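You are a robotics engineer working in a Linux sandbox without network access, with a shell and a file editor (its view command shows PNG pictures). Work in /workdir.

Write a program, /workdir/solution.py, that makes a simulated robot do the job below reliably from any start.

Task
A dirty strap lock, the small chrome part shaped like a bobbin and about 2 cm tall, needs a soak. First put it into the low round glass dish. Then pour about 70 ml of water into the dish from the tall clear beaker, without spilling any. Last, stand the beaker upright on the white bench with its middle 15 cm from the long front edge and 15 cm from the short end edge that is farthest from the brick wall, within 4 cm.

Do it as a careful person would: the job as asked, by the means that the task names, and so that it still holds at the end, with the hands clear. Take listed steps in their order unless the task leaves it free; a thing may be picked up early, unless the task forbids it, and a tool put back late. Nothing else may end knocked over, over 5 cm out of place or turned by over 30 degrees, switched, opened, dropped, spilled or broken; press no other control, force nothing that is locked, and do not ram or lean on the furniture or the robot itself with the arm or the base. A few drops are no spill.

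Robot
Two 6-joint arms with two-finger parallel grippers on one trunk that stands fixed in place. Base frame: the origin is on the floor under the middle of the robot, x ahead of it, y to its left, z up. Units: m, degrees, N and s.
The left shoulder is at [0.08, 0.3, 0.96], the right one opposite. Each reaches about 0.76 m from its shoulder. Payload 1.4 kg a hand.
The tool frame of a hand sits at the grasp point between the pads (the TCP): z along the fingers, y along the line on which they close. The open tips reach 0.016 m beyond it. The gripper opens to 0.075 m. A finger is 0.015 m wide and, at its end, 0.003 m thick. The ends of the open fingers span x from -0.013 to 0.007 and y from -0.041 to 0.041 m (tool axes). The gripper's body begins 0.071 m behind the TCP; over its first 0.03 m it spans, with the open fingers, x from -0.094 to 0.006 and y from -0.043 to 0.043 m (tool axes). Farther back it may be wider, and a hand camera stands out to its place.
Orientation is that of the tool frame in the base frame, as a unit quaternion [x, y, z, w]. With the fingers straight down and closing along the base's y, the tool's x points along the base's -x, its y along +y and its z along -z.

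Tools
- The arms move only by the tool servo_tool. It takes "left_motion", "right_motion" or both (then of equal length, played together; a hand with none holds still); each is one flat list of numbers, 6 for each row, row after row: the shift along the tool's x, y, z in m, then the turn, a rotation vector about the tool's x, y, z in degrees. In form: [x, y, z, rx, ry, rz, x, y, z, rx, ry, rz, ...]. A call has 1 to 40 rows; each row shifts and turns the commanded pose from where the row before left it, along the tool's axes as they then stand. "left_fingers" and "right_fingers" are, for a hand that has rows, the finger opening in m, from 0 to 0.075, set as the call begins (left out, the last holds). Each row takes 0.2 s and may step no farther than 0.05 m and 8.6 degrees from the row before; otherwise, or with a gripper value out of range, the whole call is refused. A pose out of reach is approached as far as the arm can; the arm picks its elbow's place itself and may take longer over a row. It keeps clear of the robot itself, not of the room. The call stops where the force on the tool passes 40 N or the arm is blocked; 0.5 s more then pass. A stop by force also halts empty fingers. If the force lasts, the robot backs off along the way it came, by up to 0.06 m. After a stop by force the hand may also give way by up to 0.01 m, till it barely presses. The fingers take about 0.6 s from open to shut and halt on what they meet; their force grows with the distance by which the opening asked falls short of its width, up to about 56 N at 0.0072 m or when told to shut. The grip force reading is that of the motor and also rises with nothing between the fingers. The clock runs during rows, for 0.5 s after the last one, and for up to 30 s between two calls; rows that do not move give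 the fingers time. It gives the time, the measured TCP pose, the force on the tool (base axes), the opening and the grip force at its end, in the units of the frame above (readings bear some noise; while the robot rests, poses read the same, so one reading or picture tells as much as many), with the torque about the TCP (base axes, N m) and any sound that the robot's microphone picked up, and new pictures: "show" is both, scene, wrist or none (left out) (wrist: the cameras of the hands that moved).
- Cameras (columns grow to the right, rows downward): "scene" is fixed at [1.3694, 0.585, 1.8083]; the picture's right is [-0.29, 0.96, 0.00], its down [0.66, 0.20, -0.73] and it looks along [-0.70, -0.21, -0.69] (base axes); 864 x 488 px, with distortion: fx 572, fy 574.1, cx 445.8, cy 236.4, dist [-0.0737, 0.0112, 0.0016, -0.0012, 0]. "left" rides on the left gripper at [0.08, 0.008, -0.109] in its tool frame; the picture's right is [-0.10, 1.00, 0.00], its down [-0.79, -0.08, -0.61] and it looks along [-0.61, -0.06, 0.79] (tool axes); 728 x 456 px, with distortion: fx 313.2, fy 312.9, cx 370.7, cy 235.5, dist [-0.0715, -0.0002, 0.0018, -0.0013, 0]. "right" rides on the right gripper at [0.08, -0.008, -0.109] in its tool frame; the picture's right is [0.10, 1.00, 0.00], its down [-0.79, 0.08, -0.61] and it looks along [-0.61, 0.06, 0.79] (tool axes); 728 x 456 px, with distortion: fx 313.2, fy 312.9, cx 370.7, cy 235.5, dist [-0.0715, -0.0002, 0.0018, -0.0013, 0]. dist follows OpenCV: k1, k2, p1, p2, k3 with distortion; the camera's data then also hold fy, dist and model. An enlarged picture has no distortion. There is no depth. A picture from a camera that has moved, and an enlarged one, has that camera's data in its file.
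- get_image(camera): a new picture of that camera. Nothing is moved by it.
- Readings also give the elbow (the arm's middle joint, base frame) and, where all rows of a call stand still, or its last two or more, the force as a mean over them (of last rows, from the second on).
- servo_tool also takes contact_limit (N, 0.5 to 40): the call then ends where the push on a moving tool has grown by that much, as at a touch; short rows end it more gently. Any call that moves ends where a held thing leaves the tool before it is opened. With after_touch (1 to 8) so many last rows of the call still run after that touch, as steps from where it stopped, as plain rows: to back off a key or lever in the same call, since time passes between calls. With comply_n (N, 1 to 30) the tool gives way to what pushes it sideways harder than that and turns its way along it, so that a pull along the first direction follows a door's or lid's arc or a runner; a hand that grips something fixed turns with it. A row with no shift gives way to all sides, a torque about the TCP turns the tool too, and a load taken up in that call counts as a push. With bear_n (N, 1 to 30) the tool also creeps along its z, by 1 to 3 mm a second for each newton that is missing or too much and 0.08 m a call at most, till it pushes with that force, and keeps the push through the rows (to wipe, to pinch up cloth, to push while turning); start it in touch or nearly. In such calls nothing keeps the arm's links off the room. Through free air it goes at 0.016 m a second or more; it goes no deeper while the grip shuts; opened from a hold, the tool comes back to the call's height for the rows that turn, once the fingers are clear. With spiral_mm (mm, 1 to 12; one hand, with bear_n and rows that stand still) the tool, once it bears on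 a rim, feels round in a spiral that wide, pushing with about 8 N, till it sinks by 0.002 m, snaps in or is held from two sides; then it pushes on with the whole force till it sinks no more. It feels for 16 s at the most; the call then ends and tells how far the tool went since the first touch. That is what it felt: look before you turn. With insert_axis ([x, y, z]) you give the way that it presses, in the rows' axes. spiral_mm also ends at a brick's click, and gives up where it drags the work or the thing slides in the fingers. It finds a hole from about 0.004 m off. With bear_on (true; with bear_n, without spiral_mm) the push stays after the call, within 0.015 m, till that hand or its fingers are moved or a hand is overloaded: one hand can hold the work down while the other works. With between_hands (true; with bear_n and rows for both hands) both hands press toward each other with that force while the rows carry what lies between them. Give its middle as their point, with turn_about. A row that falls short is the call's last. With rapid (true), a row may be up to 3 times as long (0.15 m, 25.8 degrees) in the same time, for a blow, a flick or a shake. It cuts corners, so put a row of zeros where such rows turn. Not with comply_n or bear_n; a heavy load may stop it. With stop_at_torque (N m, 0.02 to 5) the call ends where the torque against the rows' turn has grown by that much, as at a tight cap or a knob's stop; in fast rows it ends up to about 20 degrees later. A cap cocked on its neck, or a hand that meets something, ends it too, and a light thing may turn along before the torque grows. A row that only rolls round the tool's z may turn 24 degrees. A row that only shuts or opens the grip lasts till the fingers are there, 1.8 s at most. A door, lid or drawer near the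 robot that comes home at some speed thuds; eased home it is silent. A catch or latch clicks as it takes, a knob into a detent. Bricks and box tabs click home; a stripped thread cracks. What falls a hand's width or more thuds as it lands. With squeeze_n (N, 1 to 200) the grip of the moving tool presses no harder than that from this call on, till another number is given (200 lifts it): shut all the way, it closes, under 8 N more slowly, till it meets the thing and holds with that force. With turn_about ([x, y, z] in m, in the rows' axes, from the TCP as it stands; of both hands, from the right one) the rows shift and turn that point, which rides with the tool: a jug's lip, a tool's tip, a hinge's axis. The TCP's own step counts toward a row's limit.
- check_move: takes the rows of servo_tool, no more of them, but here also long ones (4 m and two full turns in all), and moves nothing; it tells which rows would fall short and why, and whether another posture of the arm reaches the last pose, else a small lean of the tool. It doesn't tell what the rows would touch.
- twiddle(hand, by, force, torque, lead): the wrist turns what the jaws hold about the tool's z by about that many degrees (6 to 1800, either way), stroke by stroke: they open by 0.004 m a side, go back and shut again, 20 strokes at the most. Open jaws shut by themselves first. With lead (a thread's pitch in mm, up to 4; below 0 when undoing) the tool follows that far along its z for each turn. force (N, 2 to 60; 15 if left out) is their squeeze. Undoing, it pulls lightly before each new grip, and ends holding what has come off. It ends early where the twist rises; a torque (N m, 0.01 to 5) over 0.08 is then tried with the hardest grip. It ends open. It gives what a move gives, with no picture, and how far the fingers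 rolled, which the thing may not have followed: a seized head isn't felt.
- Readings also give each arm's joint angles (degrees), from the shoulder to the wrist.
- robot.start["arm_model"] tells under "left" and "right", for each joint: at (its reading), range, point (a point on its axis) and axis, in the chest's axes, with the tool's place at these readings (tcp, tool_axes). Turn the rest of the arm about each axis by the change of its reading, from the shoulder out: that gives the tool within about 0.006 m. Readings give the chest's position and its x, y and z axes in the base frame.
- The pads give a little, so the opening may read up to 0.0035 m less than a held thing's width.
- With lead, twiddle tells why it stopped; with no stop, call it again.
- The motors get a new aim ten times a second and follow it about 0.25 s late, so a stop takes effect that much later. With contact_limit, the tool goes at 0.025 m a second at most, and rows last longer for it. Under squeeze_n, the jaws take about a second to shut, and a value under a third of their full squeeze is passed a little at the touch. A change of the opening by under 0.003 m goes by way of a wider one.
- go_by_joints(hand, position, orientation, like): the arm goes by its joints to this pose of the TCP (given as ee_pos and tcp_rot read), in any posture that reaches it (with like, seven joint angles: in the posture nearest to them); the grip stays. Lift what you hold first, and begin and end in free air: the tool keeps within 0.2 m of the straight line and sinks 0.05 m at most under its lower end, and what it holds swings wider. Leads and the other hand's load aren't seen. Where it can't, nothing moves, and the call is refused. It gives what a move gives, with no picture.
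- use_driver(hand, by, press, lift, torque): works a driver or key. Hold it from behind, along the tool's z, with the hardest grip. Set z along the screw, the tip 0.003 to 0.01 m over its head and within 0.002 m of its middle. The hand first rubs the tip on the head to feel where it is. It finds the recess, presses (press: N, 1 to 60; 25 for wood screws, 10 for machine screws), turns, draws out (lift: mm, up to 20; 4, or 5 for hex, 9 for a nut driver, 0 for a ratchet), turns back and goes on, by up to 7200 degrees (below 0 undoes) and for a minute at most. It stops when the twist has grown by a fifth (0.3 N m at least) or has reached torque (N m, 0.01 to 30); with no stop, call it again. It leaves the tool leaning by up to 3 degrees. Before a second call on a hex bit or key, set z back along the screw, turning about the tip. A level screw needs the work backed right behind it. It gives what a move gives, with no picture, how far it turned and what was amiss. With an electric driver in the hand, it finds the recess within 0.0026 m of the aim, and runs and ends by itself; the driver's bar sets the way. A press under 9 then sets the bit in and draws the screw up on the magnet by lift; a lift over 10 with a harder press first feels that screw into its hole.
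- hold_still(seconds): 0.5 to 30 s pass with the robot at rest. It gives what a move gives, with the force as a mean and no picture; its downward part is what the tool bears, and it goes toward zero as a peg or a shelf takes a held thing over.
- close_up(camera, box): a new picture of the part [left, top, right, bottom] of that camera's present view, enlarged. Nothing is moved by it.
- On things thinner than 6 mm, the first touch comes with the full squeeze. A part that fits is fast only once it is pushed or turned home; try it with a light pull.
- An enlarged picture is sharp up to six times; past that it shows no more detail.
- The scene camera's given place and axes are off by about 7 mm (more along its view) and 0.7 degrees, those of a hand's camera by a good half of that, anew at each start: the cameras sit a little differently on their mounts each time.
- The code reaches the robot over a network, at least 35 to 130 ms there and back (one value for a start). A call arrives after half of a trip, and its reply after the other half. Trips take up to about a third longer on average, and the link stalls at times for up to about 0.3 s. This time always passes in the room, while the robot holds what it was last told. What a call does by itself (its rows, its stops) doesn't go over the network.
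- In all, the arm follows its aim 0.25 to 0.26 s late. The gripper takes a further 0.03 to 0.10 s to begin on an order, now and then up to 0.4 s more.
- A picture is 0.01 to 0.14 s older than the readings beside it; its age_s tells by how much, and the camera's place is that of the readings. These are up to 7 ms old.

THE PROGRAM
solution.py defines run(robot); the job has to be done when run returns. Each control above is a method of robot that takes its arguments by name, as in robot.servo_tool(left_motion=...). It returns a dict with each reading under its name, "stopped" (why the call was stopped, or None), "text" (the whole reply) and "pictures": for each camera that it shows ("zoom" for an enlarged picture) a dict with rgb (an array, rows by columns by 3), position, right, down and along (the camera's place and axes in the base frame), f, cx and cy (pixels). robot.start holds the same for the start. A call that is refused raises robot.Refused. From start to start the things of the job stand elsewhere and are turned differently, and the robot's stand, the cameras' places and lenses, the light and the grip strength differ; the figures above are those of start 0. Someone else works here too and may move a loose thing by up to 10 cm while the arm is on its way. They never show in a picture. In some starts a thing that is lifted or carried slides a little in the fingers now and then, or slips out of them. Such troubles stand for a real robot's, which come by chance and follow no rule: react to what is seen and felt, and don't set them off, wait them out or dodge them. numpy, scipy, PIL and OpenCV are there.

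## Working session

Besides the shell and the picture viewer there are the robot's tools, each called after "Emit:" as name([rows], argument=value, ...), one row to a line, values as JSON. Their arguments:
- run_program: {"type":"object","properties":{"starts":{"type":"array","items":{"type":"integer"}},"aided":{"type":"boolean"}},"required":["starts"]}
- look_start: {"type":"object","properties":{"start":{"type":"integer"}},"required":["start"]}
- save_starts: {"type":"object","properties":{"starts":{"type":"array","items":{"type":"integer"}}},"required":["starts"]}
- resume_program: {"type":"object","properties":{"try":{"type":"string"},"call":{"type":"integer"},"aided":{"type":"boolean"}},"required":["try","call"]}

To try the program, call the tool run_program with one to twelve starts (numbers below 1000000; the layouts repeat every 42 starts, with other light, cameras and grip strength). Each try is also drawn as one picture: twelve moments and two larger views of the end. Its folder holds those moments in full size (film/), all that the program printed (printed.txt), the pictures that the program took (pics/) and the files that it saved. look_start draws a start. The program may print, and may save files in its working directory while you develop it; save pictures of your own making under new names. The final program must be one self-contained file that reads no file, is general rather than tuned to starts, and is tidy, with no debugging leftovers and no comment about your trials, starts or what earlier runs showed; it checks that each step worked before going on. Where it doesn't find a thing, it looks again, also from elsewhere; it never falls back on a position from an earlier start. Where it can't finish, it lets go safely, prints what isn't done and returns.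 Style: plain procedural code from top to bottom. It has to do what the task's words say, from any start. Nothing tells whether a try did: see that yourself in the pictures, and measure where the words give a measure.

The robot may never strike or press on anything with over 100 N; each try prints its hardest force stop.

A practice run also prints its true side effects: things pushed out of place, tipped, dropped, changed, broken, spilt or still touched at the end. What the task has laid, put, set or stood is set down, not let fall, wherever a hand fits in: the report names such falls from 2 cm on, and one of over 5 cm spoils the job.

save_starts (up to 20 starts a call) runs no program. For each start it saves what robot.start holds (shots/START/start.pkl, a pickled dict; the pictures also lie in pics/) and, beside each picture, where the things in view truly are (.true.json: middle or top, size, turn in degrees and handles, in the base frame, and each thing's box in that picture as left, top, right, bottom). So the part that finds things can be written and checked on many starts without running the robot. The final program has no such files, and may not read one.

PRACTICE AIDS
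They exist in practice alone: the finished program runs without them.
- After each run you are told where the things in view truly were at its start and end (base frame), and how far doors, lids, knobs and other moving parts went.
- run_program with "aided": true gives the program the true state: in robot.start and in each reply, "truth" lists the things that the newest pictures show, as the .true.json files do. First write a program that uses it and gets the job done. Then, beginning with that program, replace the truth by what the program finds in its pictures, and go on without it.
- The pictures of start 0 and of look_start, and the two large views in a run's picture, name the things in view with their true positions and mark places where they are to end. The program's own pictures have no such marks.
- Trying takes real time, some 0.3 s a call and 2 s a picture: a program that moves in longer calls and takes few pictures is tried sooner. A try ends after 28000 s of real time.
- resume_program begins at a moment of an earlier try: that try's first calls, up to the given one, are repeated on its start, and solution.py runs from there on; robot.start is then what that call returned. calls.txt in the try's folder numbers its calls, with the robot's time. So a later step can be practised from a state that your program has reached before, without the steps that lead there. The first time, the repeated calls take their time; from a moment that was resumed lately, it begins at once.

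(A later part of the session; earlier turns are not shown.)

```bash
cd /workdir; ls; ls src dev runs; cat src/p0_debug.py; cat src/p1_motion.py
```

```text
dev
pics
runs
shots
solution.py
src
start0
dev:
__pycache__
exp_data.py
exp_pour.py
kin.py
lib.py
m.jpg
mont.py
sheet0.jpg
sheet1.jpg
sheet2.jpg
sheet3.jpg
sheet4.jpg
survey.py
t1.py
t2.py
t3.py
t4.py

runs:
002_start1
005_start1
006_start1
007_start1
008_start1
009_start16
009_start21
010_start1
011_start16

src:
p0_debug.py
p1_motion.py
p2_vision.py
def trace(arm, reply):  #D
    h = arm["hand"]  #D
    extra = [l for l in reply['text'].split('\n') if not l.startswith(('left_', 'right_', 'chest', 't:')) and 'allow a turn' not in l]  #D
    e = (arm["pose"][:3, 3] - arm["aim"][:3, 3]) * 1000  #D
    rv = Rotation.from_matrix(arm["pose"][:3, :3] @ arm["aim"][:3, :3].T).as_rotvec(degrees=True)  #D
    with open('trace.txt', 'a') as f: print(f"{reply['t']} {h} {arm['pose'][:3, 3]} e={e.round(1)} r={rv.round(1)} gap={arm['gap']} g={reply[h + '_gripper_force']} F={reply[h + '_force']} q={arm['joints'].round()}", *extra, file=f)  #D
    if extra: print('   !!', reply['t'], *extra)  #D
import cv2
import numpy as np
from scipy import ndimage, optimize
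from scipy.spatial.transform import Rotation

# ---------------------------------------------------------------- the arms
# A pose is a 4 x 4 matrix, a path a stack of them. Lengths in m, angles in degrees.

UP = np.array([0.0, 0.0, 1.0])
HANDS = ("left", "right")
SIDE = {"left": 1, "right": -1}
TURRET = {"left": np.array([0.06, 0.3, 0.96]), "right": np.array([0.06, -0.3, 0.96])}
SHOULDER, UPPER_ARM, FOREARM, WRIST, CRANK = 0.02, 0.264, 0.2522, 0.074, 13.77
WRIST_TO_TCP = np.array([0.044, 0.0, 0.166])
JOINT_MIN = np.array([-140, -86, CRANK + 2, -86, -86, -109])
JOINT_MAX = np.array([140, 116, 173, 87.5, 86, 109])
STIFFNESS = np.radians([80, 80, 90, 12, 12, 12])  # N m a degree
FRICTION_LAG = np.array([0.25, 0.6, 0.6, 0.5, 0.35, 0.35])


class GiveUp(Exception):
    """The job can't go on."""


def unit(v):
    return v / np.maximum(np.linalg.norm(v, axis=-1, keepdims=True), 1e-12)


def heading(azimuth):
    return np.array([np.cos(np.radians(azimuth)), np.sin(np.radians(azimuth)), 0.0])


def azimuth_of(v):
    return np.degrees(np.arctan2(v[..., 1], v[..., 0]))


def turn(vector):
    return Rotation.from_rotvec(vector, degrees=True).as_matrix()


def make_pose(place, axes):
    pose = np.zeros(np.shape(place)[:-1] + (4, 4))
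    pose[..., :3, :3], pose[..., :3, 3], pose[..., 3, 3] = axes, place, 1
    return pose


def tool_axes(azimuth, pitch, roll=0):
    """The fingers point toward the azimuth, by the pitch below level."""
    return Rotation.from_euler("ZYZ", [azimuth, 90 + pitch, roll], degrees=True).as_matrix()


def shifted(pose, shift):
    return make_pose(pose[..., :3, 3] + shift, pose[..., :3, :3])


def apply(pose, points):
    if np.ndim(points) == 1:
        return pose[..., :3, :3] @ points + pose[..., :3, 3]
    return points @ np.swapaxes(pose[..., :3, :3], -1, -2) + pose[..., None, :3, 3]


def arm_chain(hand, joints):
    """For rows of joint angles: the tool's poses, a point on each joint, and its axis."""
    q = np.radians(joints)
    out = np.stack([np.cos(q[:, 0]), np.sin(q[:, 0]), 0 * q[:, 0]], -1)
    across = np.cross(UP, out)
    leans = (q[:, 1], q[:, 1] + q[:, 2] - np.radians(CRANK), q[:, 1:4].sum(1))
    points = [TURRET[hand] + 0 * out, TURRET[hand] + SHOULDER * out]
    for length, lean in zip((UPPER_ARM, FOREARM, WRIST), leans):
        points.append(points[-1] + length * (np.sin(lean)[:, None] * out + np.cos(lean)[:, None] * UP))
    wrist = Rotation.from_euler("ZYX", np.stack([q[:, 0], leans[2], q[:, 4]], -1)).as_matrix()
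    axes = wrist @ turn(joints[:, 5:] * UP)
    spins = [UP + 0 * out, across, across, across, wrist[:, :, 0], wrist[:, :, 2]]
    poses = make_pose(points[-1] + axes @ WRIST_TO_TCP, axes)
    return poses, np.stack(points + points[-1:], 1), np.stack(spins, 1)


def joints_for(hand, poses):
    """Joint angles for poses; NaN where they are too far away."""
    w = apply(poses, -WRIST_TO_TCP) - TURRET[hand]
    out = unit(w * [1, 1, 0])
    across = np.einsum("...i,...ij->...j", np.cross(UP, out), poses[..., :3, :3])
    lean = np.arctan2((out * poses[..., :3, 2]).sum(-1), poses[..., 2, 2]) % (2 * np.pi)
    r = np.hypot(w[..., 0], w[..., 1]) - SHOULDER - WRIST * np.sin(lean)
    h = w[..., 2] - WRIST * np.cos(lean)
    cosine = (r * r + h * h - UPPER_ARM ** 2 - FOREARM ** 2) / (2 * UPPER_ARM * FOREARM)
    bend = np.arccos(np.where(np.abs(cosine) <= 1, cosine, np.nan))
    shoulder = np.arctan2(r, h) - np.arctan2(FOREARM * np.sin(bend), UPPER_ARM + FOREARM * np.cos(bend))
    elbow = bend + np.radians(CRANK)
    return np.degrees(np.stack([np.arctan2(w[..., 1], w[..., 0]), shoulder, elbow, lean - shoulder - elbow,
                                -np.arcsin(np.clip(across[..., 2], -1, 1)),
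                                np.arctan2(across[..., 0], across[..., 1])], -1))


def joint_room(hand, poses):
    """Degrees left to the nearest joint stop in each pose; below zero out of reach."""
    q = joints_for(hand, poses)
    return np.nan_to_num(np.minimum(q - JOINT_MIN, JOINT_MAX - q), nan=-90).min(-1)


def straight(poses, step=0.01, swing=3.0):
    """A path along straight lines through the poses, without the first."""
    path = []
    for a, b in zip(poses[:-1], poses[1:]):
        shift = b[:3, 3] - a[:3, 3]
        spin = Rotation.from_matrix(b[:3, :3] @ a[:3, :3].T).as_rotvec(degrees=True)
        count = int(max(np.linalg.norm(shift) / step, np.linalg.norm(spin) / swing)) + 1
        part = np.arange(1, count + 1)[:, None] / count
        path.append(make_pose(a[:3, 3] + part * shift, turn(part * spin) @ a[:3, :3]))
    return np.concatenate(path)


def by_joints(hand, poses, swing=4.0):
    """A path through the poses on which the joints turn evenly, without the first."""
    q = joints_for(hand, np.array(poses))
    rows = [np.linspace(a, b, int(np.nan_to_num(np.abs(b - a)).max() / swing) + 2)[1:] for a, b in zip(q[:-1], q[1:])]
    return arm_chain(hand, np.concatenate(rows))[0]


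def take_readings(arm, reply):
    hand = arm["hand"]
    a = reply[hand + "_joint angles"]
    mirror = -SIDE[hand]
    arm["joints"] = np.array([mirror * a[0], a[1], a[3], a[4], mirror * (a[5] - 90), mirror * a[6]])
    arm["pose"] = make_pose(reply[hand + "_ee_pos"], Rotation.from_quat(reply[hand + "_tcp_rot"]).as_matrix())
    arm["gap"] = reply[hand + "_finger_gap"]


def new_arm(robot, hand):
    """pose is as read, aim as wanted, command what the motors were told so as to get there."""
    arm = {"robot": robot, "hand": hand, "load": 0.0, "drift": np.zeros(6), "trim": np.zeros(6)}
    take_readings(arm, robot.start)
    arm["aim"] = arm["command"] = arm["pose"]
    return arm


def send(arm, commands, **options):
    """Play commanded poses as rows. False if the call was cut short."""
    path = np.concatenate([[arm["command"]], straight([arm["command"], *commands], 0.045, 8.0)])
    steps = np.linalg.inv(path[:-1]) @ path[1:]
    rows = np.hstack([steps[:, :3, 3], Rotation.from_matrix(steps[:, :3, :3]).as_rotvec(degrees=True)])
    for batch in np.array_split(rows, (len(rows) + 39) // 40):
        reply = arm["robot"].servo_tool(**{arm["hand"] + "_motion": batch.ravel().tolist()}, **options)
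        take_readings(arm, reply)
        trace(arm, reply)  #D
        if reply["stopped"] or "out of reach" in reply["text"]:
            arm.update(aim=arm["pose"], command=arm["pose"], drift=np.zeros(6), trim=np.zeros(6))
            return False
    arm["command"] = path[-1]
    return True


def follow(arm, path, **options):
    """Follow a path, leading each joint by what friction and the load hold it back."""
    path = np.reshape(path, (-1, 4, 4))
    wanted = joints_for(arm["hand"], path)
    if np.isnan(wanted).any():
        raise GiveUp("a move is out of reach")
    _, points, spins = arm_chain(arm["hand"], wanted)
    sag = arm["load"] * np.cross(spins, path[:, None, :3, 3] - points)[..., 2] / STIFFNESS
    before = joints_for(arm["hand"], arm["aim"])
    commands = []
    for q, give in zip(wanted, sag):
        change = np.nan_to_num(q - before)
        arm["drift"] = np.clip(arm["drift"] + change / 0.3, -1, 1)
        arm["trim"] = arm["trim"] * np.exp(-np.abs(change).max() / 25)
        commands.append(np.clip(q + give + FRICTION_LAG * arm["drift"] + arm["trim"], JOINT_MIN, JOINT_MAX))
        before = q
    arm["aim"] = path[-1]
    return send(arm, arm_chain(arm["hand"], np.array(commands))[0], **options)


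def miss(arm):
    """How far the hand is from its aim, with a degree counted like 2 mm."""
    spin = Rotation.from_matrix(arm["aim"][:3, :3] @ arm["pose"][:3, :3].T).magnitude()
    return max(np.linalg.norm(arm["aim"][:3, 3] - arm["pose"][:3, 3]), 0.002 * np.degrees(spin))


def learn_trim(arm, gain=0.8):
    error = np.nan_to_num(joints_for(arm["hand"], arm["aim"]) - arm["joints"])
    arm["trim"] = np.clip(arm["trim"] + gain * error, -2.5, 2.5)


def settle(arm, tolerance=0.002, tries=4):
    """Nudge the joints until the hand reads what was aimed at."""
    for _ in range(tries):
        if miss(arm) < tolerance:
            break
        learn_trim(arm)
        follow(arm, arm["aim"])


def set_fingers(arm, gap, **options):
    """Open or shut the fingers where they stand, and tell the gap they come to."""
    send(arm, [arm["command"]] * 5, **{arm["hand"] + "_fingers": gap}, **options)
    return arm["gap"]
```

```bash
cd /workdir; cat src/p2_vision.py; cat dev/lib.py; cat dev/t4.py
```

```text
# ---------------------------------------------------------------- seeing
# The three things are round. Each is told by its rings (height, radius, degrees that show on
# either side of the near point, half thickness) and its walls (height and radius at both ends).

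BEAKER = {"name": "beaker", "height": 0.11, "radius": 0.036, "sure": 0.45,
          "rings": [(0.109, 0.0353, 180, 0.001), (0.109, 0.0353, 180, -0.001), (0.0, 0.033, 90, 0)],
          "walls": [(0.002, 0.033, 0.107, 0.0359)]}
DISH = {"name": "dish", "height": 0.035, "radius": 0.04, "sure": 0.45,
        "rings": [(0.034, 0.039, 180, 0.0011), (0.034, 0.039, 180, -0.0011), (0.0, 0.034, 90, 0)],
        "walls": [(0.002, 0.035, 0.033, 0.0397)]}
LOCK = {"name": "strap lock", "height": 0.024, "radius": 0.009, "sure": 0.5,
        "rings": [(0.0, 0.009, 90, 0), (0.006, 0.009, 135, 0), (0.024, 0.005, 180, 0)],
        "walls": [(0.0, 0.009, 0.006, 0.009), (0.007, 0.006, 0.022, 0.006)]}
BENCH_TOP, BENCH_THICKNESS = 0.94, 0.03


def project(picture, points):
    d = points - picture["position"]
    depth = np.maximum(d @ picture["along"], 1e-3)
    x, y = d @ picture["right"] / depth, d @ picture["down"] / depth
    if "dist" in picture:
        k1, k2, p1, p2, _ = picture["dist"]
        r2 = np.minimum(x * x + y * y, 3.0)
        scale = 1 + k1 * r2 + k2 * r2 * r2
        x, y = (x * scale + 2 * p1 * x * y + p2 * (r2 + 2 * x * x),
                y * scale + 2 * p2 * x * y + p1 * (r2 + 2 * y * y))
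    return np.stack([picture["cx"] + picture["f"] * x, picture["cy"] + picture.get("fy", picture["f"]) * y], -1)


def on_level(picture, point, height):
    """Where the line of sight through a point meets a level."""
    ray = point - picture["position"]
    return picture["position"] + ray * (height - picture["position"][2]) / ray[2]


def sample(image, pixels):
    """The image's values at the pixels, zero outside of it."""
    spots = pixels.astype(np.float32).reshape(-1, pixels.shape[-2], 2)
    return cv2.remap(image, spots, None, cv2.INTER_LINEAR).reshape(pixels.shape[:-1] + image.shape[2:])


def blurred(image, sigma):
    return cv2.GaussianBlur(image, (0, 0), sigma)


def edge_field(picture, sigma=1.0):
    """For each pixel its edge's strength (0 to 1) and direction, as a vector of twice the angle."""
    image = blurred(np.log(picture["rgb"].astype(np.float32) + 20), sigma)
    gx, gy = cv2.Sobel(image, -1, 1, 0, scale=1 / 8), cv2.Sobel(image, -1, 0, 1, scale=1 / 8)
    xx, yy, xy = (gx * gx).mean(2), (gy * gy).mean(2), (gx * gy).mean(2)
    slope = np.sqrt(xx + yy) + 1e-6
    grain = 0.004 + 3 * np.percentile(slope, 25)
    field = np.dstack([xx - yy, 2 * xy]) / (slope * (slope + grain))[..., None]
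    if "hidden" in picture:
        field[picture["hidden"]] = 0
    return field.astype(np.float32)


def outline(thing, foot, axis, eye, count=200):
    """Points on the lines that a thing shows to an eye, and the way of the line at each."""
    height = (eye - foot) @ axis
    toward = eye - foot - height * axis
    away = max(np.linalg.norm(toward), 1e-6)
    near = toward / away
    side = np.cross(axis, near)
    spacing = (sum(2 * r * np.radians(arc) for _, r, arc, _ in thing["rings"])
               + sum(2 * (h1 - h0) for h0, _, h1, _ in thing["walls"])) / count
    points, ways = [], []
    for h, r, arc, thickness in thing["rings"]:
        t = np.radians(np.linspace(-arc, arc, int(2 * r * np.radians(arc) / spacing)))[:, None]
        ring = foot + h * axis + r * (np.cos(t) * near + np.sin(t) * side)
        ways.append(np.cos(t) * side - np.sin(t) * near)
        points.append(ring + thickness * unit(np.cross(ways[-1], ring - eye)))
    for h0, r0, h1, r1 in thing["walls"]:
        graze = np.clip((r0 + (r1 - r0) * (height - h0) / (h1 - h0)) / away, -1, 1)
        for sign in (-1, 1):
            out = graze * near + sign * np.sqrt(1 - graze ** 2) * side
            line = np.linspace(h0 * axis + r0 * out, h1 * axis + r1 * out, int((h1 - h0) / spacing) + 2)
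            points.append(foot + line)
            ways.append(unit(line[-1] - line[0]) + 0 * line)
    return np.concatenate(points), np.concatenate(ways)


def edge_keys(picture, points, ways):
    """What the edge field holds where lines run through the points in these ways."""
    u, v = unit(project(picture, points + 1e-4 * ways) - project(picture, points)).T
    return np.stack([v * v - u * u, -2 * u * v], -1).astype(np.float32)


def agreement(field, pixels, keys):
    return (sample(field, pixels) * keys).sum(-1).mean(-1)


def pixels_a_metre(picture, point):
    return picture["f"] / max((point - picture["position"]) @ picture["along"], 1e-3)


def middle_of(thing, foot, axis):
    return foot + axis * thing["height"] / 2


def sweep(picture, field, thing, foot, axis, reach, stride):
    """Slide a thing's outline up to reach across the view. Gives the best two (score, foot, axis)."""
    points, ways = outline(thing, foot, axis, picture["position"], 80)
    pixels, keys = project(picture, points).astype(np.float32), edge_keys(picture, points, ways)
    scale = pixels_a_metre(picture, middle_of(thing, foot, axis))
    steps = np.arange(-int(reach * scale / stride), int(reach * scale / stride) + 1) * stride
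    shifts = np.stack(np.meshgrid(steps, steps), -1).astype(np.float32)
    scores = np.array([agreement(field, pixels + row[:, None], keys) for row in shifts])
    peaks = np.argwhere(scores == ndimage.maximum_filter(scores, 7))
    across = np.array([picture["right"], picture["down"]]) / scale
    return best_of([(scores[i, j], foot + shifts[i, j] @ across, axis)
                    for i, j in peaks[np.argsort(-scores[tuple(peaks.T)])[:2]]], 2)


def best_of(found, keep):
    return sorted(found, key=lambda one: -one[0])[:keep]


def polish(picture, field, thing, foot, axis, spread, swing, doubt):
    """Better a pose by ever smaller trial moves, at first of spread (m) and swing (degrees)."""
    dice = np.random.default_rng(0)
    for size in np.geomspace(1, 0.12, 10):
        points, ways = outline(thing, foot, axis, picture["position"])
        pivot = points.mean(0)
        moves = dice.normal(size=(160, 7)) * (dice.random((160, 7)) < 0.6) * size
        moves[0] = 0
        pivots = pivot + spread * (moves[:, :3] + moves[:, 3:4] * (pivot - picture["position"]) / (2 * thing["radius"]))
        spins = turn(moves[:, 4:] * swing)
        trials = (points - pivot) @ np.swapaxes(spins, 1, 2) + pivots[:, None]
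        feet, axes = spins @ (foot - pivot) + pivots, spins @ axis
        scores = agreement(field, project(picture, trials), edge_keys(picture, points, ways)) - doubt(feet, axes)
        foot, axis = feet[scores.argmax()], axes[scores.argmax()]
    return scores.max(), foot, axis


def fit(picture, thing, middle, axes, reach, depth, lean):
    """Find a thing whose middle is up to reach across the view and depth along it from a guess,
    leaning up to lean from one of the axes. Gives (score, foot, axis)."""
    eye = picture["position"]
    distance, view, scale = np.linalg.norm(middle - eye), unit(middle - eye), pixels_a_metre(picture, middle)

    def doubt(feet, tried):
        off = np.linalg.norm(middle_of(thing, feet, tried) - eye, axis=-1) - distance
        leaning = np.degrees(np.arccos(np.clip(tried @ np.transpose(axes), -1, 1))).min(-1)
        return 0.02 * (off / depth) ** 2 + 0.02 * (leaning / lean) ** 2

    slack = max(1 / scale, 0.03 * thing["radius"], reach / 60)
    layers = round(depth / distance * max(thing["radius"], thing["height"] / 2) / (2 * slack))
    rolls = round(np.radians(lean) * thing["height"] / (4 * slack))
    field = edge_field(picture)
    rough = blurred(field, slack * scale)
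    found = []
    for axis in [turn(view * lean * k / (rolls + 0.5)) @ a for a in axes for k in range(-rolls, rolls + 1)]:
        for layer in range(-layers, layers + 1):
            foot = middle + view * depth * layer / (layers + 0.5) - axis * thing["height"] / 2
            found += sweep(picture, rough, thing, foot, axis, reach, 1.5 * slack * scale)
    for sigma, spread, keep in ((slack * scale / 2, slack, 6), (0.7, slack / 2, 3)):
        level = blurred(field, sigma)
        swing = min(lean / 3, np.degrees(spread / thing["radius"]))
        found = [polish(picture, level, thing, foot, axis, spread, swing, doubt) for _, foot, axis in best_of(found, keep)]
    return best_of(found, 1)[0]


def in_view(picture, points, margin=0):
    pixels = project(picture, points)
    return ((pixels >= margin) & (pixels < np.array(picture["rgb"].shape[1::-1]) - margin)).all(-1)


def likely_places(picture, thing, cells, axes, keep):
    """Middles of what looks most like the thing around the given spots of the bench, as (score, middle)."""
    field, levels, found = edge_field(picture, 0.7), {}, []
    height = BENCH_TOP + thing["height"] / 2
    for cell in cells[in_view(picture, cells, -20)]:
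        sigma = max(round(0.05 * thing["radius"] * pixels_a_metre(picture, cell)), 0.7)
        if sigma not in levels:
            levels[sigma] = blurred(field, sigma)
        for axis in axes:
            found += sweep(picture, levels[sigma], thing, cell + (UP - axis) * thing["height"] / 2, axis, 0.055, 1.4 * sigma)
    places = []
    for score, foot, axis in best_of(found, len(found)):
        middle = on_level(picture, middle_of(thing, foot, axis), height)
        if len(places) < keep and all(np.linalg.norm(middle - other) > 0.02 for _, other in places):
            places.append((score, middle))
    return places


def find_corner(picture):
    """The bench's front corner that is away from the brick wall, as a pose with x into the bench
    and y along its front, and the length (m) seen of the worse seen of the two edges."""
    rgb = blurred(picture["rgb"].astype(np.float32), 0.7)
    warmth = (rgb[..., 0] - rgb[..., 2]) / (rgb[..., 0] + 10)
    wood = np.clip((warmth - 0.3) / 0.15, 0, 1) * (rgb[..., 1] > 0.45 * rgb[..., 0])
    white = np.clip((0.45 - np.abs(warmth)) / 0.15, 0, 1) * np.clip((rgb.min(2) - 40) / 30, 0, 1)
    kinds = np.dstack([wood, white]).astype(np.float32)
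    pivot = np.array([0.5, -0.3, BENCH_TOP])

    def borders(inward, along, spots):
        """For each offset of an edge and place of the corner, the length of floor-to-bench border."""
        lines = pivot + spots[:, None] * inward
        lines[(picture["position"] - lines) @ inward < 0, 2] -= BENCH_THICKNESS
        runs = np.arange(spots[0], spots[-1] + 0.7, spots[1] - spots[0])
        points = lines[:, None] + runs[:, None] * along
        outer, inner = (sample(kinds, project(picture, points + step * inward)) for step in (-0.005, 0.005))
        inside = sample(kinds, project(picture, points + 0.05 * inward))
        votes = outer[..., 0] * (1 - inner[..., 0]) * inside[..., 1] - inside[..., 0]
        total = np.cumsum(votes, 1) * (spots[1] - spots[0])
        return total[:, -len(spots):] - total[:, :len(spots)]

    yaw = 0
    for turns, spots in ((np.arange(-60, 61, 1.5), np.arange(-0.4, 0.4, 0.008)),
                         (np.arange(-1.5, 1.6, 0.25), np.arange(-0.03, 0.03, 0.002))):
        found = []
        for angle in yaw + turns:
            x, y = heading(angle), heading(angle + 90)
            front, end = borders(x, y, spots), borders(y, x, spots).T
            i, j = np.unravel_index((front + end).argmax(), front.shape)
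            found.append((front[i, j] + end[i, j], angle, pivot + spots[i] * x + spots[j] * y, min(front[i, j], end[i, j])))
        _, yaw, pivot, seen = best_of(found, 1)[0]
    return make_pose(pivot, turn(yaw * UP)), seen
import glob,sys
sys.path.insert(0,'/workdir/dev')
for _f in sorted(glob.glob('/workdir/src/p*.py')): exec(compile(open(_f).read(),_f,'exec'))
from kin import loadpic
np.set_printoptions(precision=4,suppress=True,linewidth=170)
def draw(pic,thing,foot,axis,im=None,col=(0,0,255)):
    if im is None: im=pic['rgb'][:,:,::-1].copy()
    for u in project(pic,outline(thing,foot,axis,pic['position'],120)[0]):
        if np.abs(u).max()<3000: cv2.circle(im,(int(u[0]*16),int(u[1]*16)),14,col,-1,cv2.LINE_AA,4)
    return im
def crop(pic,im,thing,foot,axis,size=300,label=''):
    u=project(pic,outline(thing,foot,axis,pic['position'])[0]); c=(u.min(0)+u.max(0))/2; w=max((u.max(0)-u.min(0)).max()*0.62,30)
    s=size/(2*w); out=cv2.warpAffine(im,np.array([[s,0,-(c[0]-w)*s],[0,s,-(c[1]-w)*s]]),(size,size),flags=cv2.INTER_CUBIC)
    cv2.putText(out,label,(3,12),0,0.4,(255,0,0),1); return out
def sheet(ims,cols,path='/workdir/dev/m.jpg'):
    ims=list(ims)
    while len(ims)%cols: ims.append(ims[0]*0)
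    cv2.imwrite(path,np.vstack([np.hstack(ims[i:i+cols]) for i in range(0,len(ims),cols)]),[cv2.IMWRITE_JPEG_QUALITY,92])
from lib import *
import time,pickle,json,os
from multiprocessing import Pool
def one(s):
    d=pickle.load(open(f'shots/{s}/start.pkl','rb')); p=d['pictures']['scene']
    T={t['name'][:3]:t for t in json.load(open(f'shots/{s}/pics/000_scene.true.json'))['things']}
    b=T.get('ben',{'top':{12:[.565,.38,.94],3:[.515,.28,.94]}.get(s%42,[0,0,0]),'yaw':0}); C=np.array(b['top'])+turn(UP*b['yaw'])@[-0.135,-0.6,0]
    t=time.time(); P,seen=find_corner(p); t1=time.time()-t
    out=f"{s} yaw {azimuth_of(P[:3,0])-b['yaw']:.1f} seen {seen:.2f}"
    cells=apply(P,np.array([[x,y,0] for x in np.arange(0.04,0.3,0.08) for y in np.arange(0.1,0.9,0.08)]))
    for th,k in ((BEAKER,'bea'),(DISH,'gla'),(LOCK,'chr')):
        pl=likely_places(p,th,cells,[UP],8); bx=np.array(T[k]['box']); c=(bx[:2]+bx[2:])/2
        e=[np.linalg.norm(project(p,m)-c) for _,m in pl]; i=int(np.argmin(e))
        out+=f" | {k} rank {i if e[i]<6 else 'X'} {pl[i][0]:.2f}/{pl[1 if i==0 else 0][0]:.2f}"
        if k=='gla': sh=(pl[i][1]-T[k]['centre'])[:2]
    return out+f" shift {(sh*1000).round()} corner {(((P[:3,3]-C)[:2]-sh)*1000).round()} {t1:.1f}s {time.time()-t:.1f}s"
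cv2.setNumThreads(1)
with Pool(2) as pool: print('\n'.join(pool.map(one,eval(sys.argv[1]))))
```

```bash
cd /workdir; cat dev/exp_pour.py; cat dev/kin.py; cat dev/survey.py; cat dev/t2.py; cat dev/mont.py
```

```text
import sys; sys.path.insert(0,'/workdir/dev')
from kin import zoom
PSI,BACK,CLEAR,RATE,END,SIDEOFF=70,0.012,0.012,0.2,68,0.0
def run(robot):
    s=robot.start; c=s['pictures']['scene']
    T={t['name'].split()[0]:np.array(t.get('centre',t.get('top'))) for t in s['truth']}
    h='left'; arm=new_arm(robot,h)
    def tr(tag=''):
        r=robot.get_image(camera=h); t={t['name'][:3]:t for t in r['truth']}
        print(tag,t['bea']['centre'],t['bea']['tilt'],t['bea']['foot_top_z'],'in tool',(apply(np.linalg.inv(arm['pose']),np.array(t['bea']['centre']))*1000).round(1),'miss',round(miss(arm)*1000,1), t.get('gla',{}).get('centre'))
        return np.array(t['bea']['centre'])
    follow(arm,straight([arm['aim'],shifted(arm['aim'],UP*(1.02-arm['aim'][2,3])),make_pose([0.38,0.3,1.1],tool_axes(0,45))],0.03,6))
    B=T['beaker'].copy(); B[2]=1.003; az=azimuth_of(B-TURRET[h]); d=heading(az)
    G=make_pose(B-0.003*d+0.005*np.cross(UP,d),tool_axes(az,27))
    follow(arm,straight([arm['aim'],shifted(G,-0.09*d+0.04*UP),shifted(G,-0.05*d+0.012*UP)],0.02,5)); settle(arm)
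    follow(arm,straight([arm['aim'],G],0.005)); settle(arm)
    print(set_fingers(arm,0.0,squeeze_n=40)); b=tr('shut')
    arm['load']=2.4
    follow(arm,straight([G,shifted(G,0.03*UP)],0.004)); tr('lift'); settle(arm); b=tr('lift')
    hold=np.linalg.inv(arm['pose'])@make_pose(b-0.055*UP,turn(UP*az))
    D=T['glass'].copy(); D[2]=0.94
    azd=azimuth_of(D-TURRET[h])-10
    f=heading(azd-PSI); k=np.cross(UP,f)
    def P(t,fix=0):
        Q=turn(k*t)
        back=np.interp(t,[0,45],[0.06,BACK]); hl=np.interp(t,[0,50],[0.03,CLEAR])+0.11*np.cos(np.radians(t))
        lip=D-back*f+max(hl,0.06)*UP+fix+SIDEOFF*k
        return make_pose(lip-Q@(0.035*f+0.11*UP),Q@turn(UP*azd))@np.linalg.inv(hold)
    print(joints_for(h,np.array([P(t) for t in (0,30,60,70)])).round())
    follow(arm,straight([arm['aim'],P(0)],0.01,2)); settle(arm); tr('beside')
    follow(arm,[P(t) for t in range(2,51,2)]); settle(arm); b=tr('50')
    fix=apply(P(50)@hold,0.055*UP)-b; print('fix',fix)
    follow(arm,[P(t,fix) for t in range(50,56,1)]); settle(arm); b=tr('55')
    for t in range(55,END,1):
        learn_trim(arm,0.4)
        follow(arm,[P(x,fix) for x in np.arange(t+RATE,t+1.01,RATE)])
        if t>=57 and t%2==1: zoom(robot,c,D+0.04*UP-0.02*f,72); tr(t+1)
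    robot.hold_still(seconds=4); zoom(robot,c,D+0.04*UP-0.02*f,72)
    follow(arm,[P(t,fix) for t in range(END-2,-1,-2)]); tr('back')
    robot.close_up(camera=h,box=[130,30,610,330])
    follow(arm,straight([arm['aim'],shifted(G,0.03*UP)],0.01,2))
    follow(arm,straight([arm['aim'],G],0.004)); arm['load']=0; follow(arm,[G]*3)
    set_fingers(arm,0.075)
    follow(arm,straight([G,shifted(G,-0.05*d+0.015*UP),shifted(G,-0.1*d+0.05*UP)],0.008)); tr('out')
    zoom(robot,c,(B+D)/2,72)
import numpy as np
from scipy.spatial.transform import Rotation as Rot
UP=np.array([0,0,1.0])
TURRET={'left':np.array([0.06,0.3,0.96]),'right':np.array([0.06,-0.3,0.96])}
OFF,UPPER,FORE,BEND,WRIST=0.02,0.264,0.2522,np.radians(13.77),0.074
WT=np.array([0.044,0,0.166])
LO=np.radians([-140,-86,20,-86,-86,-110]); HI=np.radians([140,116,173,86,86,110])
def fk(hand,q):
    Rz=Rot.from_euler('z',q[0]).as_matrix()
    a=q[1]; b=q[1]+q[2]-BEND; c=q[1]+q[2]+q[3]
    d=lambda t: np.array([np.sin(t),0,np.cos(t)])
    W=TURRET[hand]+Rz@(np.array([OFF,0,0])+UPPER*d(a)+FORE*d(b)+WRIST*d(c))
    R=Rot.from_euler('ZYX',[q[0],c,q[4]]).as_matrix()@Rot.from_euler('z',q[5]).as_matrix()
    return W+R@WT,R
def ik(hand,p,R):
    W=p-R@WT-TURRET[hand]
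    q0=np.arctan2(W[1],W[0])
    M=Rot.from_euler('z',-q0).as_matrix()@R
    q4=-np.arcsin(M[1,2]); c=np.arctan2(M[0,2],M[2,2])%(2*np.pi); q5=np.arctan2(M[1,0],M[1,1])
    r=np.hypot(W[0],W[1])-OFF-WRIST*np.sin(c); h=W[2]-WRIST*np.cos(c)
    k=(r*r+h*h-UPPER**2-FORE**2)/(2*UPPER*FORE)
    if abs(k)>1: return None
    e=np.arccos(k)
    q1=np.arctan2(r,h)-np.arctan2(FORE*np.sin(e),UPPER+FORE*np.cos(e))
    return np.array([q0,q1,e+BEND,c-q1-e-BEND,q4,q5])
def toolR(az,pitch,roll=0):
    return Rot.from_euler('ZYZ',[az,90+pitch,roll],degrees=True).as_matrix()
def pose(r,hand):
    return np.array(r[hand+'_ee_pos']),Rot.from_quat(r[hand+'_tcp_rot']).as_matrix()
def rows_of(poses):
    out=[]
    for (p0,R0),(p1,R1) in zip(poses[:-1],poses[1:]):
        out.append(np.r_[R0.T@(p1-p0),Rot.from_matrix(R0.T@R1).as_rotvec(degrees=True)])
    return np.array(out)
def line(a,b,step=0.03,turn=6):
    rv=Rot.from_matrix(a[1].T@b[1]).as_rotvec()
    n=int(max(1,np.ceil(np.linalg.norm(b[0]-a[0])/step),np.ceil(np.degrees(np.linalg.norm(rv))/turn)))
    return [(a[0]+(b[0]-a[0])*t,a[1]@Rot.from_rotvec(rv*t).as_matrix()) for t in np.arange(1,n+1)/n]
class Arm:
    def __init__(s,robot):
        s.robot=robot; s.r=robot.start
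        s.cmd={h:pose(s.r,h) for h in TURRET}
    def go(s,hand,*ways,step=0.03,turn=6,fingers=None,name='',**kw):
        P=[s.cmd[hand]]
        for w in ways: P+=line(P[-1],w,step,turn)
        rows=rows_of(P)
        for i in range(0,len(rows),40):
            a=dict(kw); a[hand+'_motion']=[float(x) for x in rows[i:i+40].ravel()]
            if fingers is not None: a[hand+'_fingers']=fingers
            if i+40<len(rows): a.pop('show',None)
            s.r=s.robot.servo_tool(**a)
            if s.r['stopped'] or 'out of reach' in s.r['text']: break
        p,R=pose(s.r,hand)
        print(f"{name:10s} t={s.r['t']} p={p} err={np.round((p-P[-1][0])*1000,1)} rot={np.round(Rot.from_matrix(R@P[-1][1].T).as_rotvec(degrees=True),1)} F={s.r[hand+'_force']} gap={s.r[hand+'_finger_gap']} g={s.r[hand+'_gripper_force']} q={s.r[hand+'_joint angles']}",s.r['stopped'] or '',[l for l in s.r['text'].split('\n') if not l.startswith(('left_','right_','chest','t:')) and 'allow a turn' not in l])
        s.cmd[hand]=(p,R) if s.r['stopped'] or 'out of reach' in s.r['text'] else P[-1]
        return s.r
def project(c,P):
    d=np.asarray(P)-c['position']; z=d@c['along']
    x=d@c['right']/z; y=d@c['down']/z
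    if 'dist' in c:
        k1,k2,p1,p2,k3=c['dist']; r2=x*x+y*y; g=1+k1*r2+k2*r2*r2
        x,y=x*g+2*p1*x*y+p2*(r2+2*x*x),y*g+p1*(r2+2*y*y)+2*p2*x*y
    return np.stack([c['cx']+c['f']*x,c['cy']+c.get('fy',c['f'])*y],-1)
def zoom(robot,c,p,w,cam='scene'):
    u,v=project(c,p); H,W=c['rgb'].shape[:2]; h=w*H/W
    u=np.clip(u,w,W-w); v=np.clip(v,h,H-h)
    return robot.close_up(camera=cam,box=[int(u-w),int(v-h),int(u+w),int(v+h)])['pictures']['zoom']
if __name__=='__main__':
    import pickle
    for s in (0,1,3,5):
        d=pickle.load(open(f'shots/{s}/start.pkl','rb'))
        for h in TURRET:
            p,R=pose(d,h); q=ik(h,p,R)
            print(np.round(np.degrees(q),1),d[h+'_joint angles'],np.abs(fk(h,q)[0]-p).max())
def loadpic(path):
    import json,cv2
    c=json.load(open(path[:-4]+'.json'))
    for k in ('position','right','down','along'): c[k]=np.array(c[k])
    c['rgb']=cv2.imread(path)[:,:,::-1].copy()
    return c
import json,pickle,numpy as np,cv2,os
ims=[]
for s in range(60):
    if not os.path.exists(f'shots/{s}/start.pkl'): continue
    d=pickle.load(open(f'shots/{s}/start.pkl','rb'))
    t=json.load(open(f'shots/{s}/pics/000_scene.true.json'))['things']
    T={x['name']:x for x in t}
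    p=d['pictures']['scene']
    print(s,*[ (k[:6],v.get('centre',v.get('top')),v['size'] if s<3 or k[:5]=='xxx' else '',v.get('tilt',v.get('yaw'))) for k,v in T.items()], np.round(p['position'],2),p['f'],d['left_ee_pos'])
    im=p['rgb'][:,:,::-1].copy()
    cv2.putText(im,str(s),(10,40),0,1.3,(0,0,255),3)
    ims.append(cv2.resize(im,(648,366),interpolation=cv2.INTER_AREA))
for k in range(0,len(ims),12):
    g=ims[k:k+12]
    while len(g)<12: g.append(g[0]*0)
    cv2.imwrite(f'dev/sheet{k//12}.jpg',np.vstack([np.hstack(g[i:i+3]) for i in range(0,12,3)]))
from lib import *
import time
B1=np.array([.613,.08,.94]);D1=np.array([.534,-.067,.94]);L1=np.array([.524,.079,.94]);L16=np.array([.552,.116,.94]);D16=np.array([.581,.024,.94])
J=[('005_start1/pics/003_zoom',BEAKER,B1),('005_start1/pics/002_zoom',DISH,D1),('005_start1/pics/001_zoom',LOCK,L1),('008_start1/pics/004_zoom',BEAKER,B1),('008_start1/pics/006_zoom',BEAKER,B1),('008_start1/pics/005_left',BEAKER,B1),
('011_start16/pics/005_zoom',LOCK,L16),('011_start16/pics/010_zoom',LOCK,L16),('011_start16/pics/011_zoom',DISH,D16),('006_start1/pics/012_left',DISH,D1)]
ims=[]
for f,th,g in J:
    p=loadpic('runs/'+f+'.png'); t=time.time(); sc=p['position'][2]>1.5
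    s,foot,ax=fit(p,th,g+UP*th["height"]/2,[UP],0.04 if sc else 0.025,0.025,1 if sc else 6)
    print(f,th['name'],round(s,3),foot-g,ax,round(time.time()-t,2))
    ims.append(crop(p,draw(p,th,foot,ax),th,foot,ax,380))
sheet(ims,5)
import sys,cv2,numpy as np
# mont.py out cols width files...
out,cols,w=sys.argv[1],int(sys.argv[2]),int(sys.argv[3])
ims=[]
for f in sys.argv[4:]:
    im=cv2.imread(f); h=int(im.shape[0]*w/im.shape[1])
    im=cv2.resize(im,(w,h),interpolation=cv2.INTER_AREA if w<im.shape[1] else cv2.INTER_CUBIC)
    cv2.putText(im,'/'.join(f.replace('/pics','').split('/')[-2:])[:-4],(4,14),0,0.45,(0,0,255),1)
    ims.append(im)
H=max(i.shape[0] for i in ims)
ims=[np.pad(i,((0,H-i.shape[0]),(0,0),(0,0))) for i in ims]
while len(ims)%cols: ims.append(ims[0]*0)
cv2.imwrite(out,np.vstack([np.hstack(ims[i:i+cols]) for i in range(0,len(ims),cols)]),[cv2.IMWRITE_JPEG_QUALITY,92])
```

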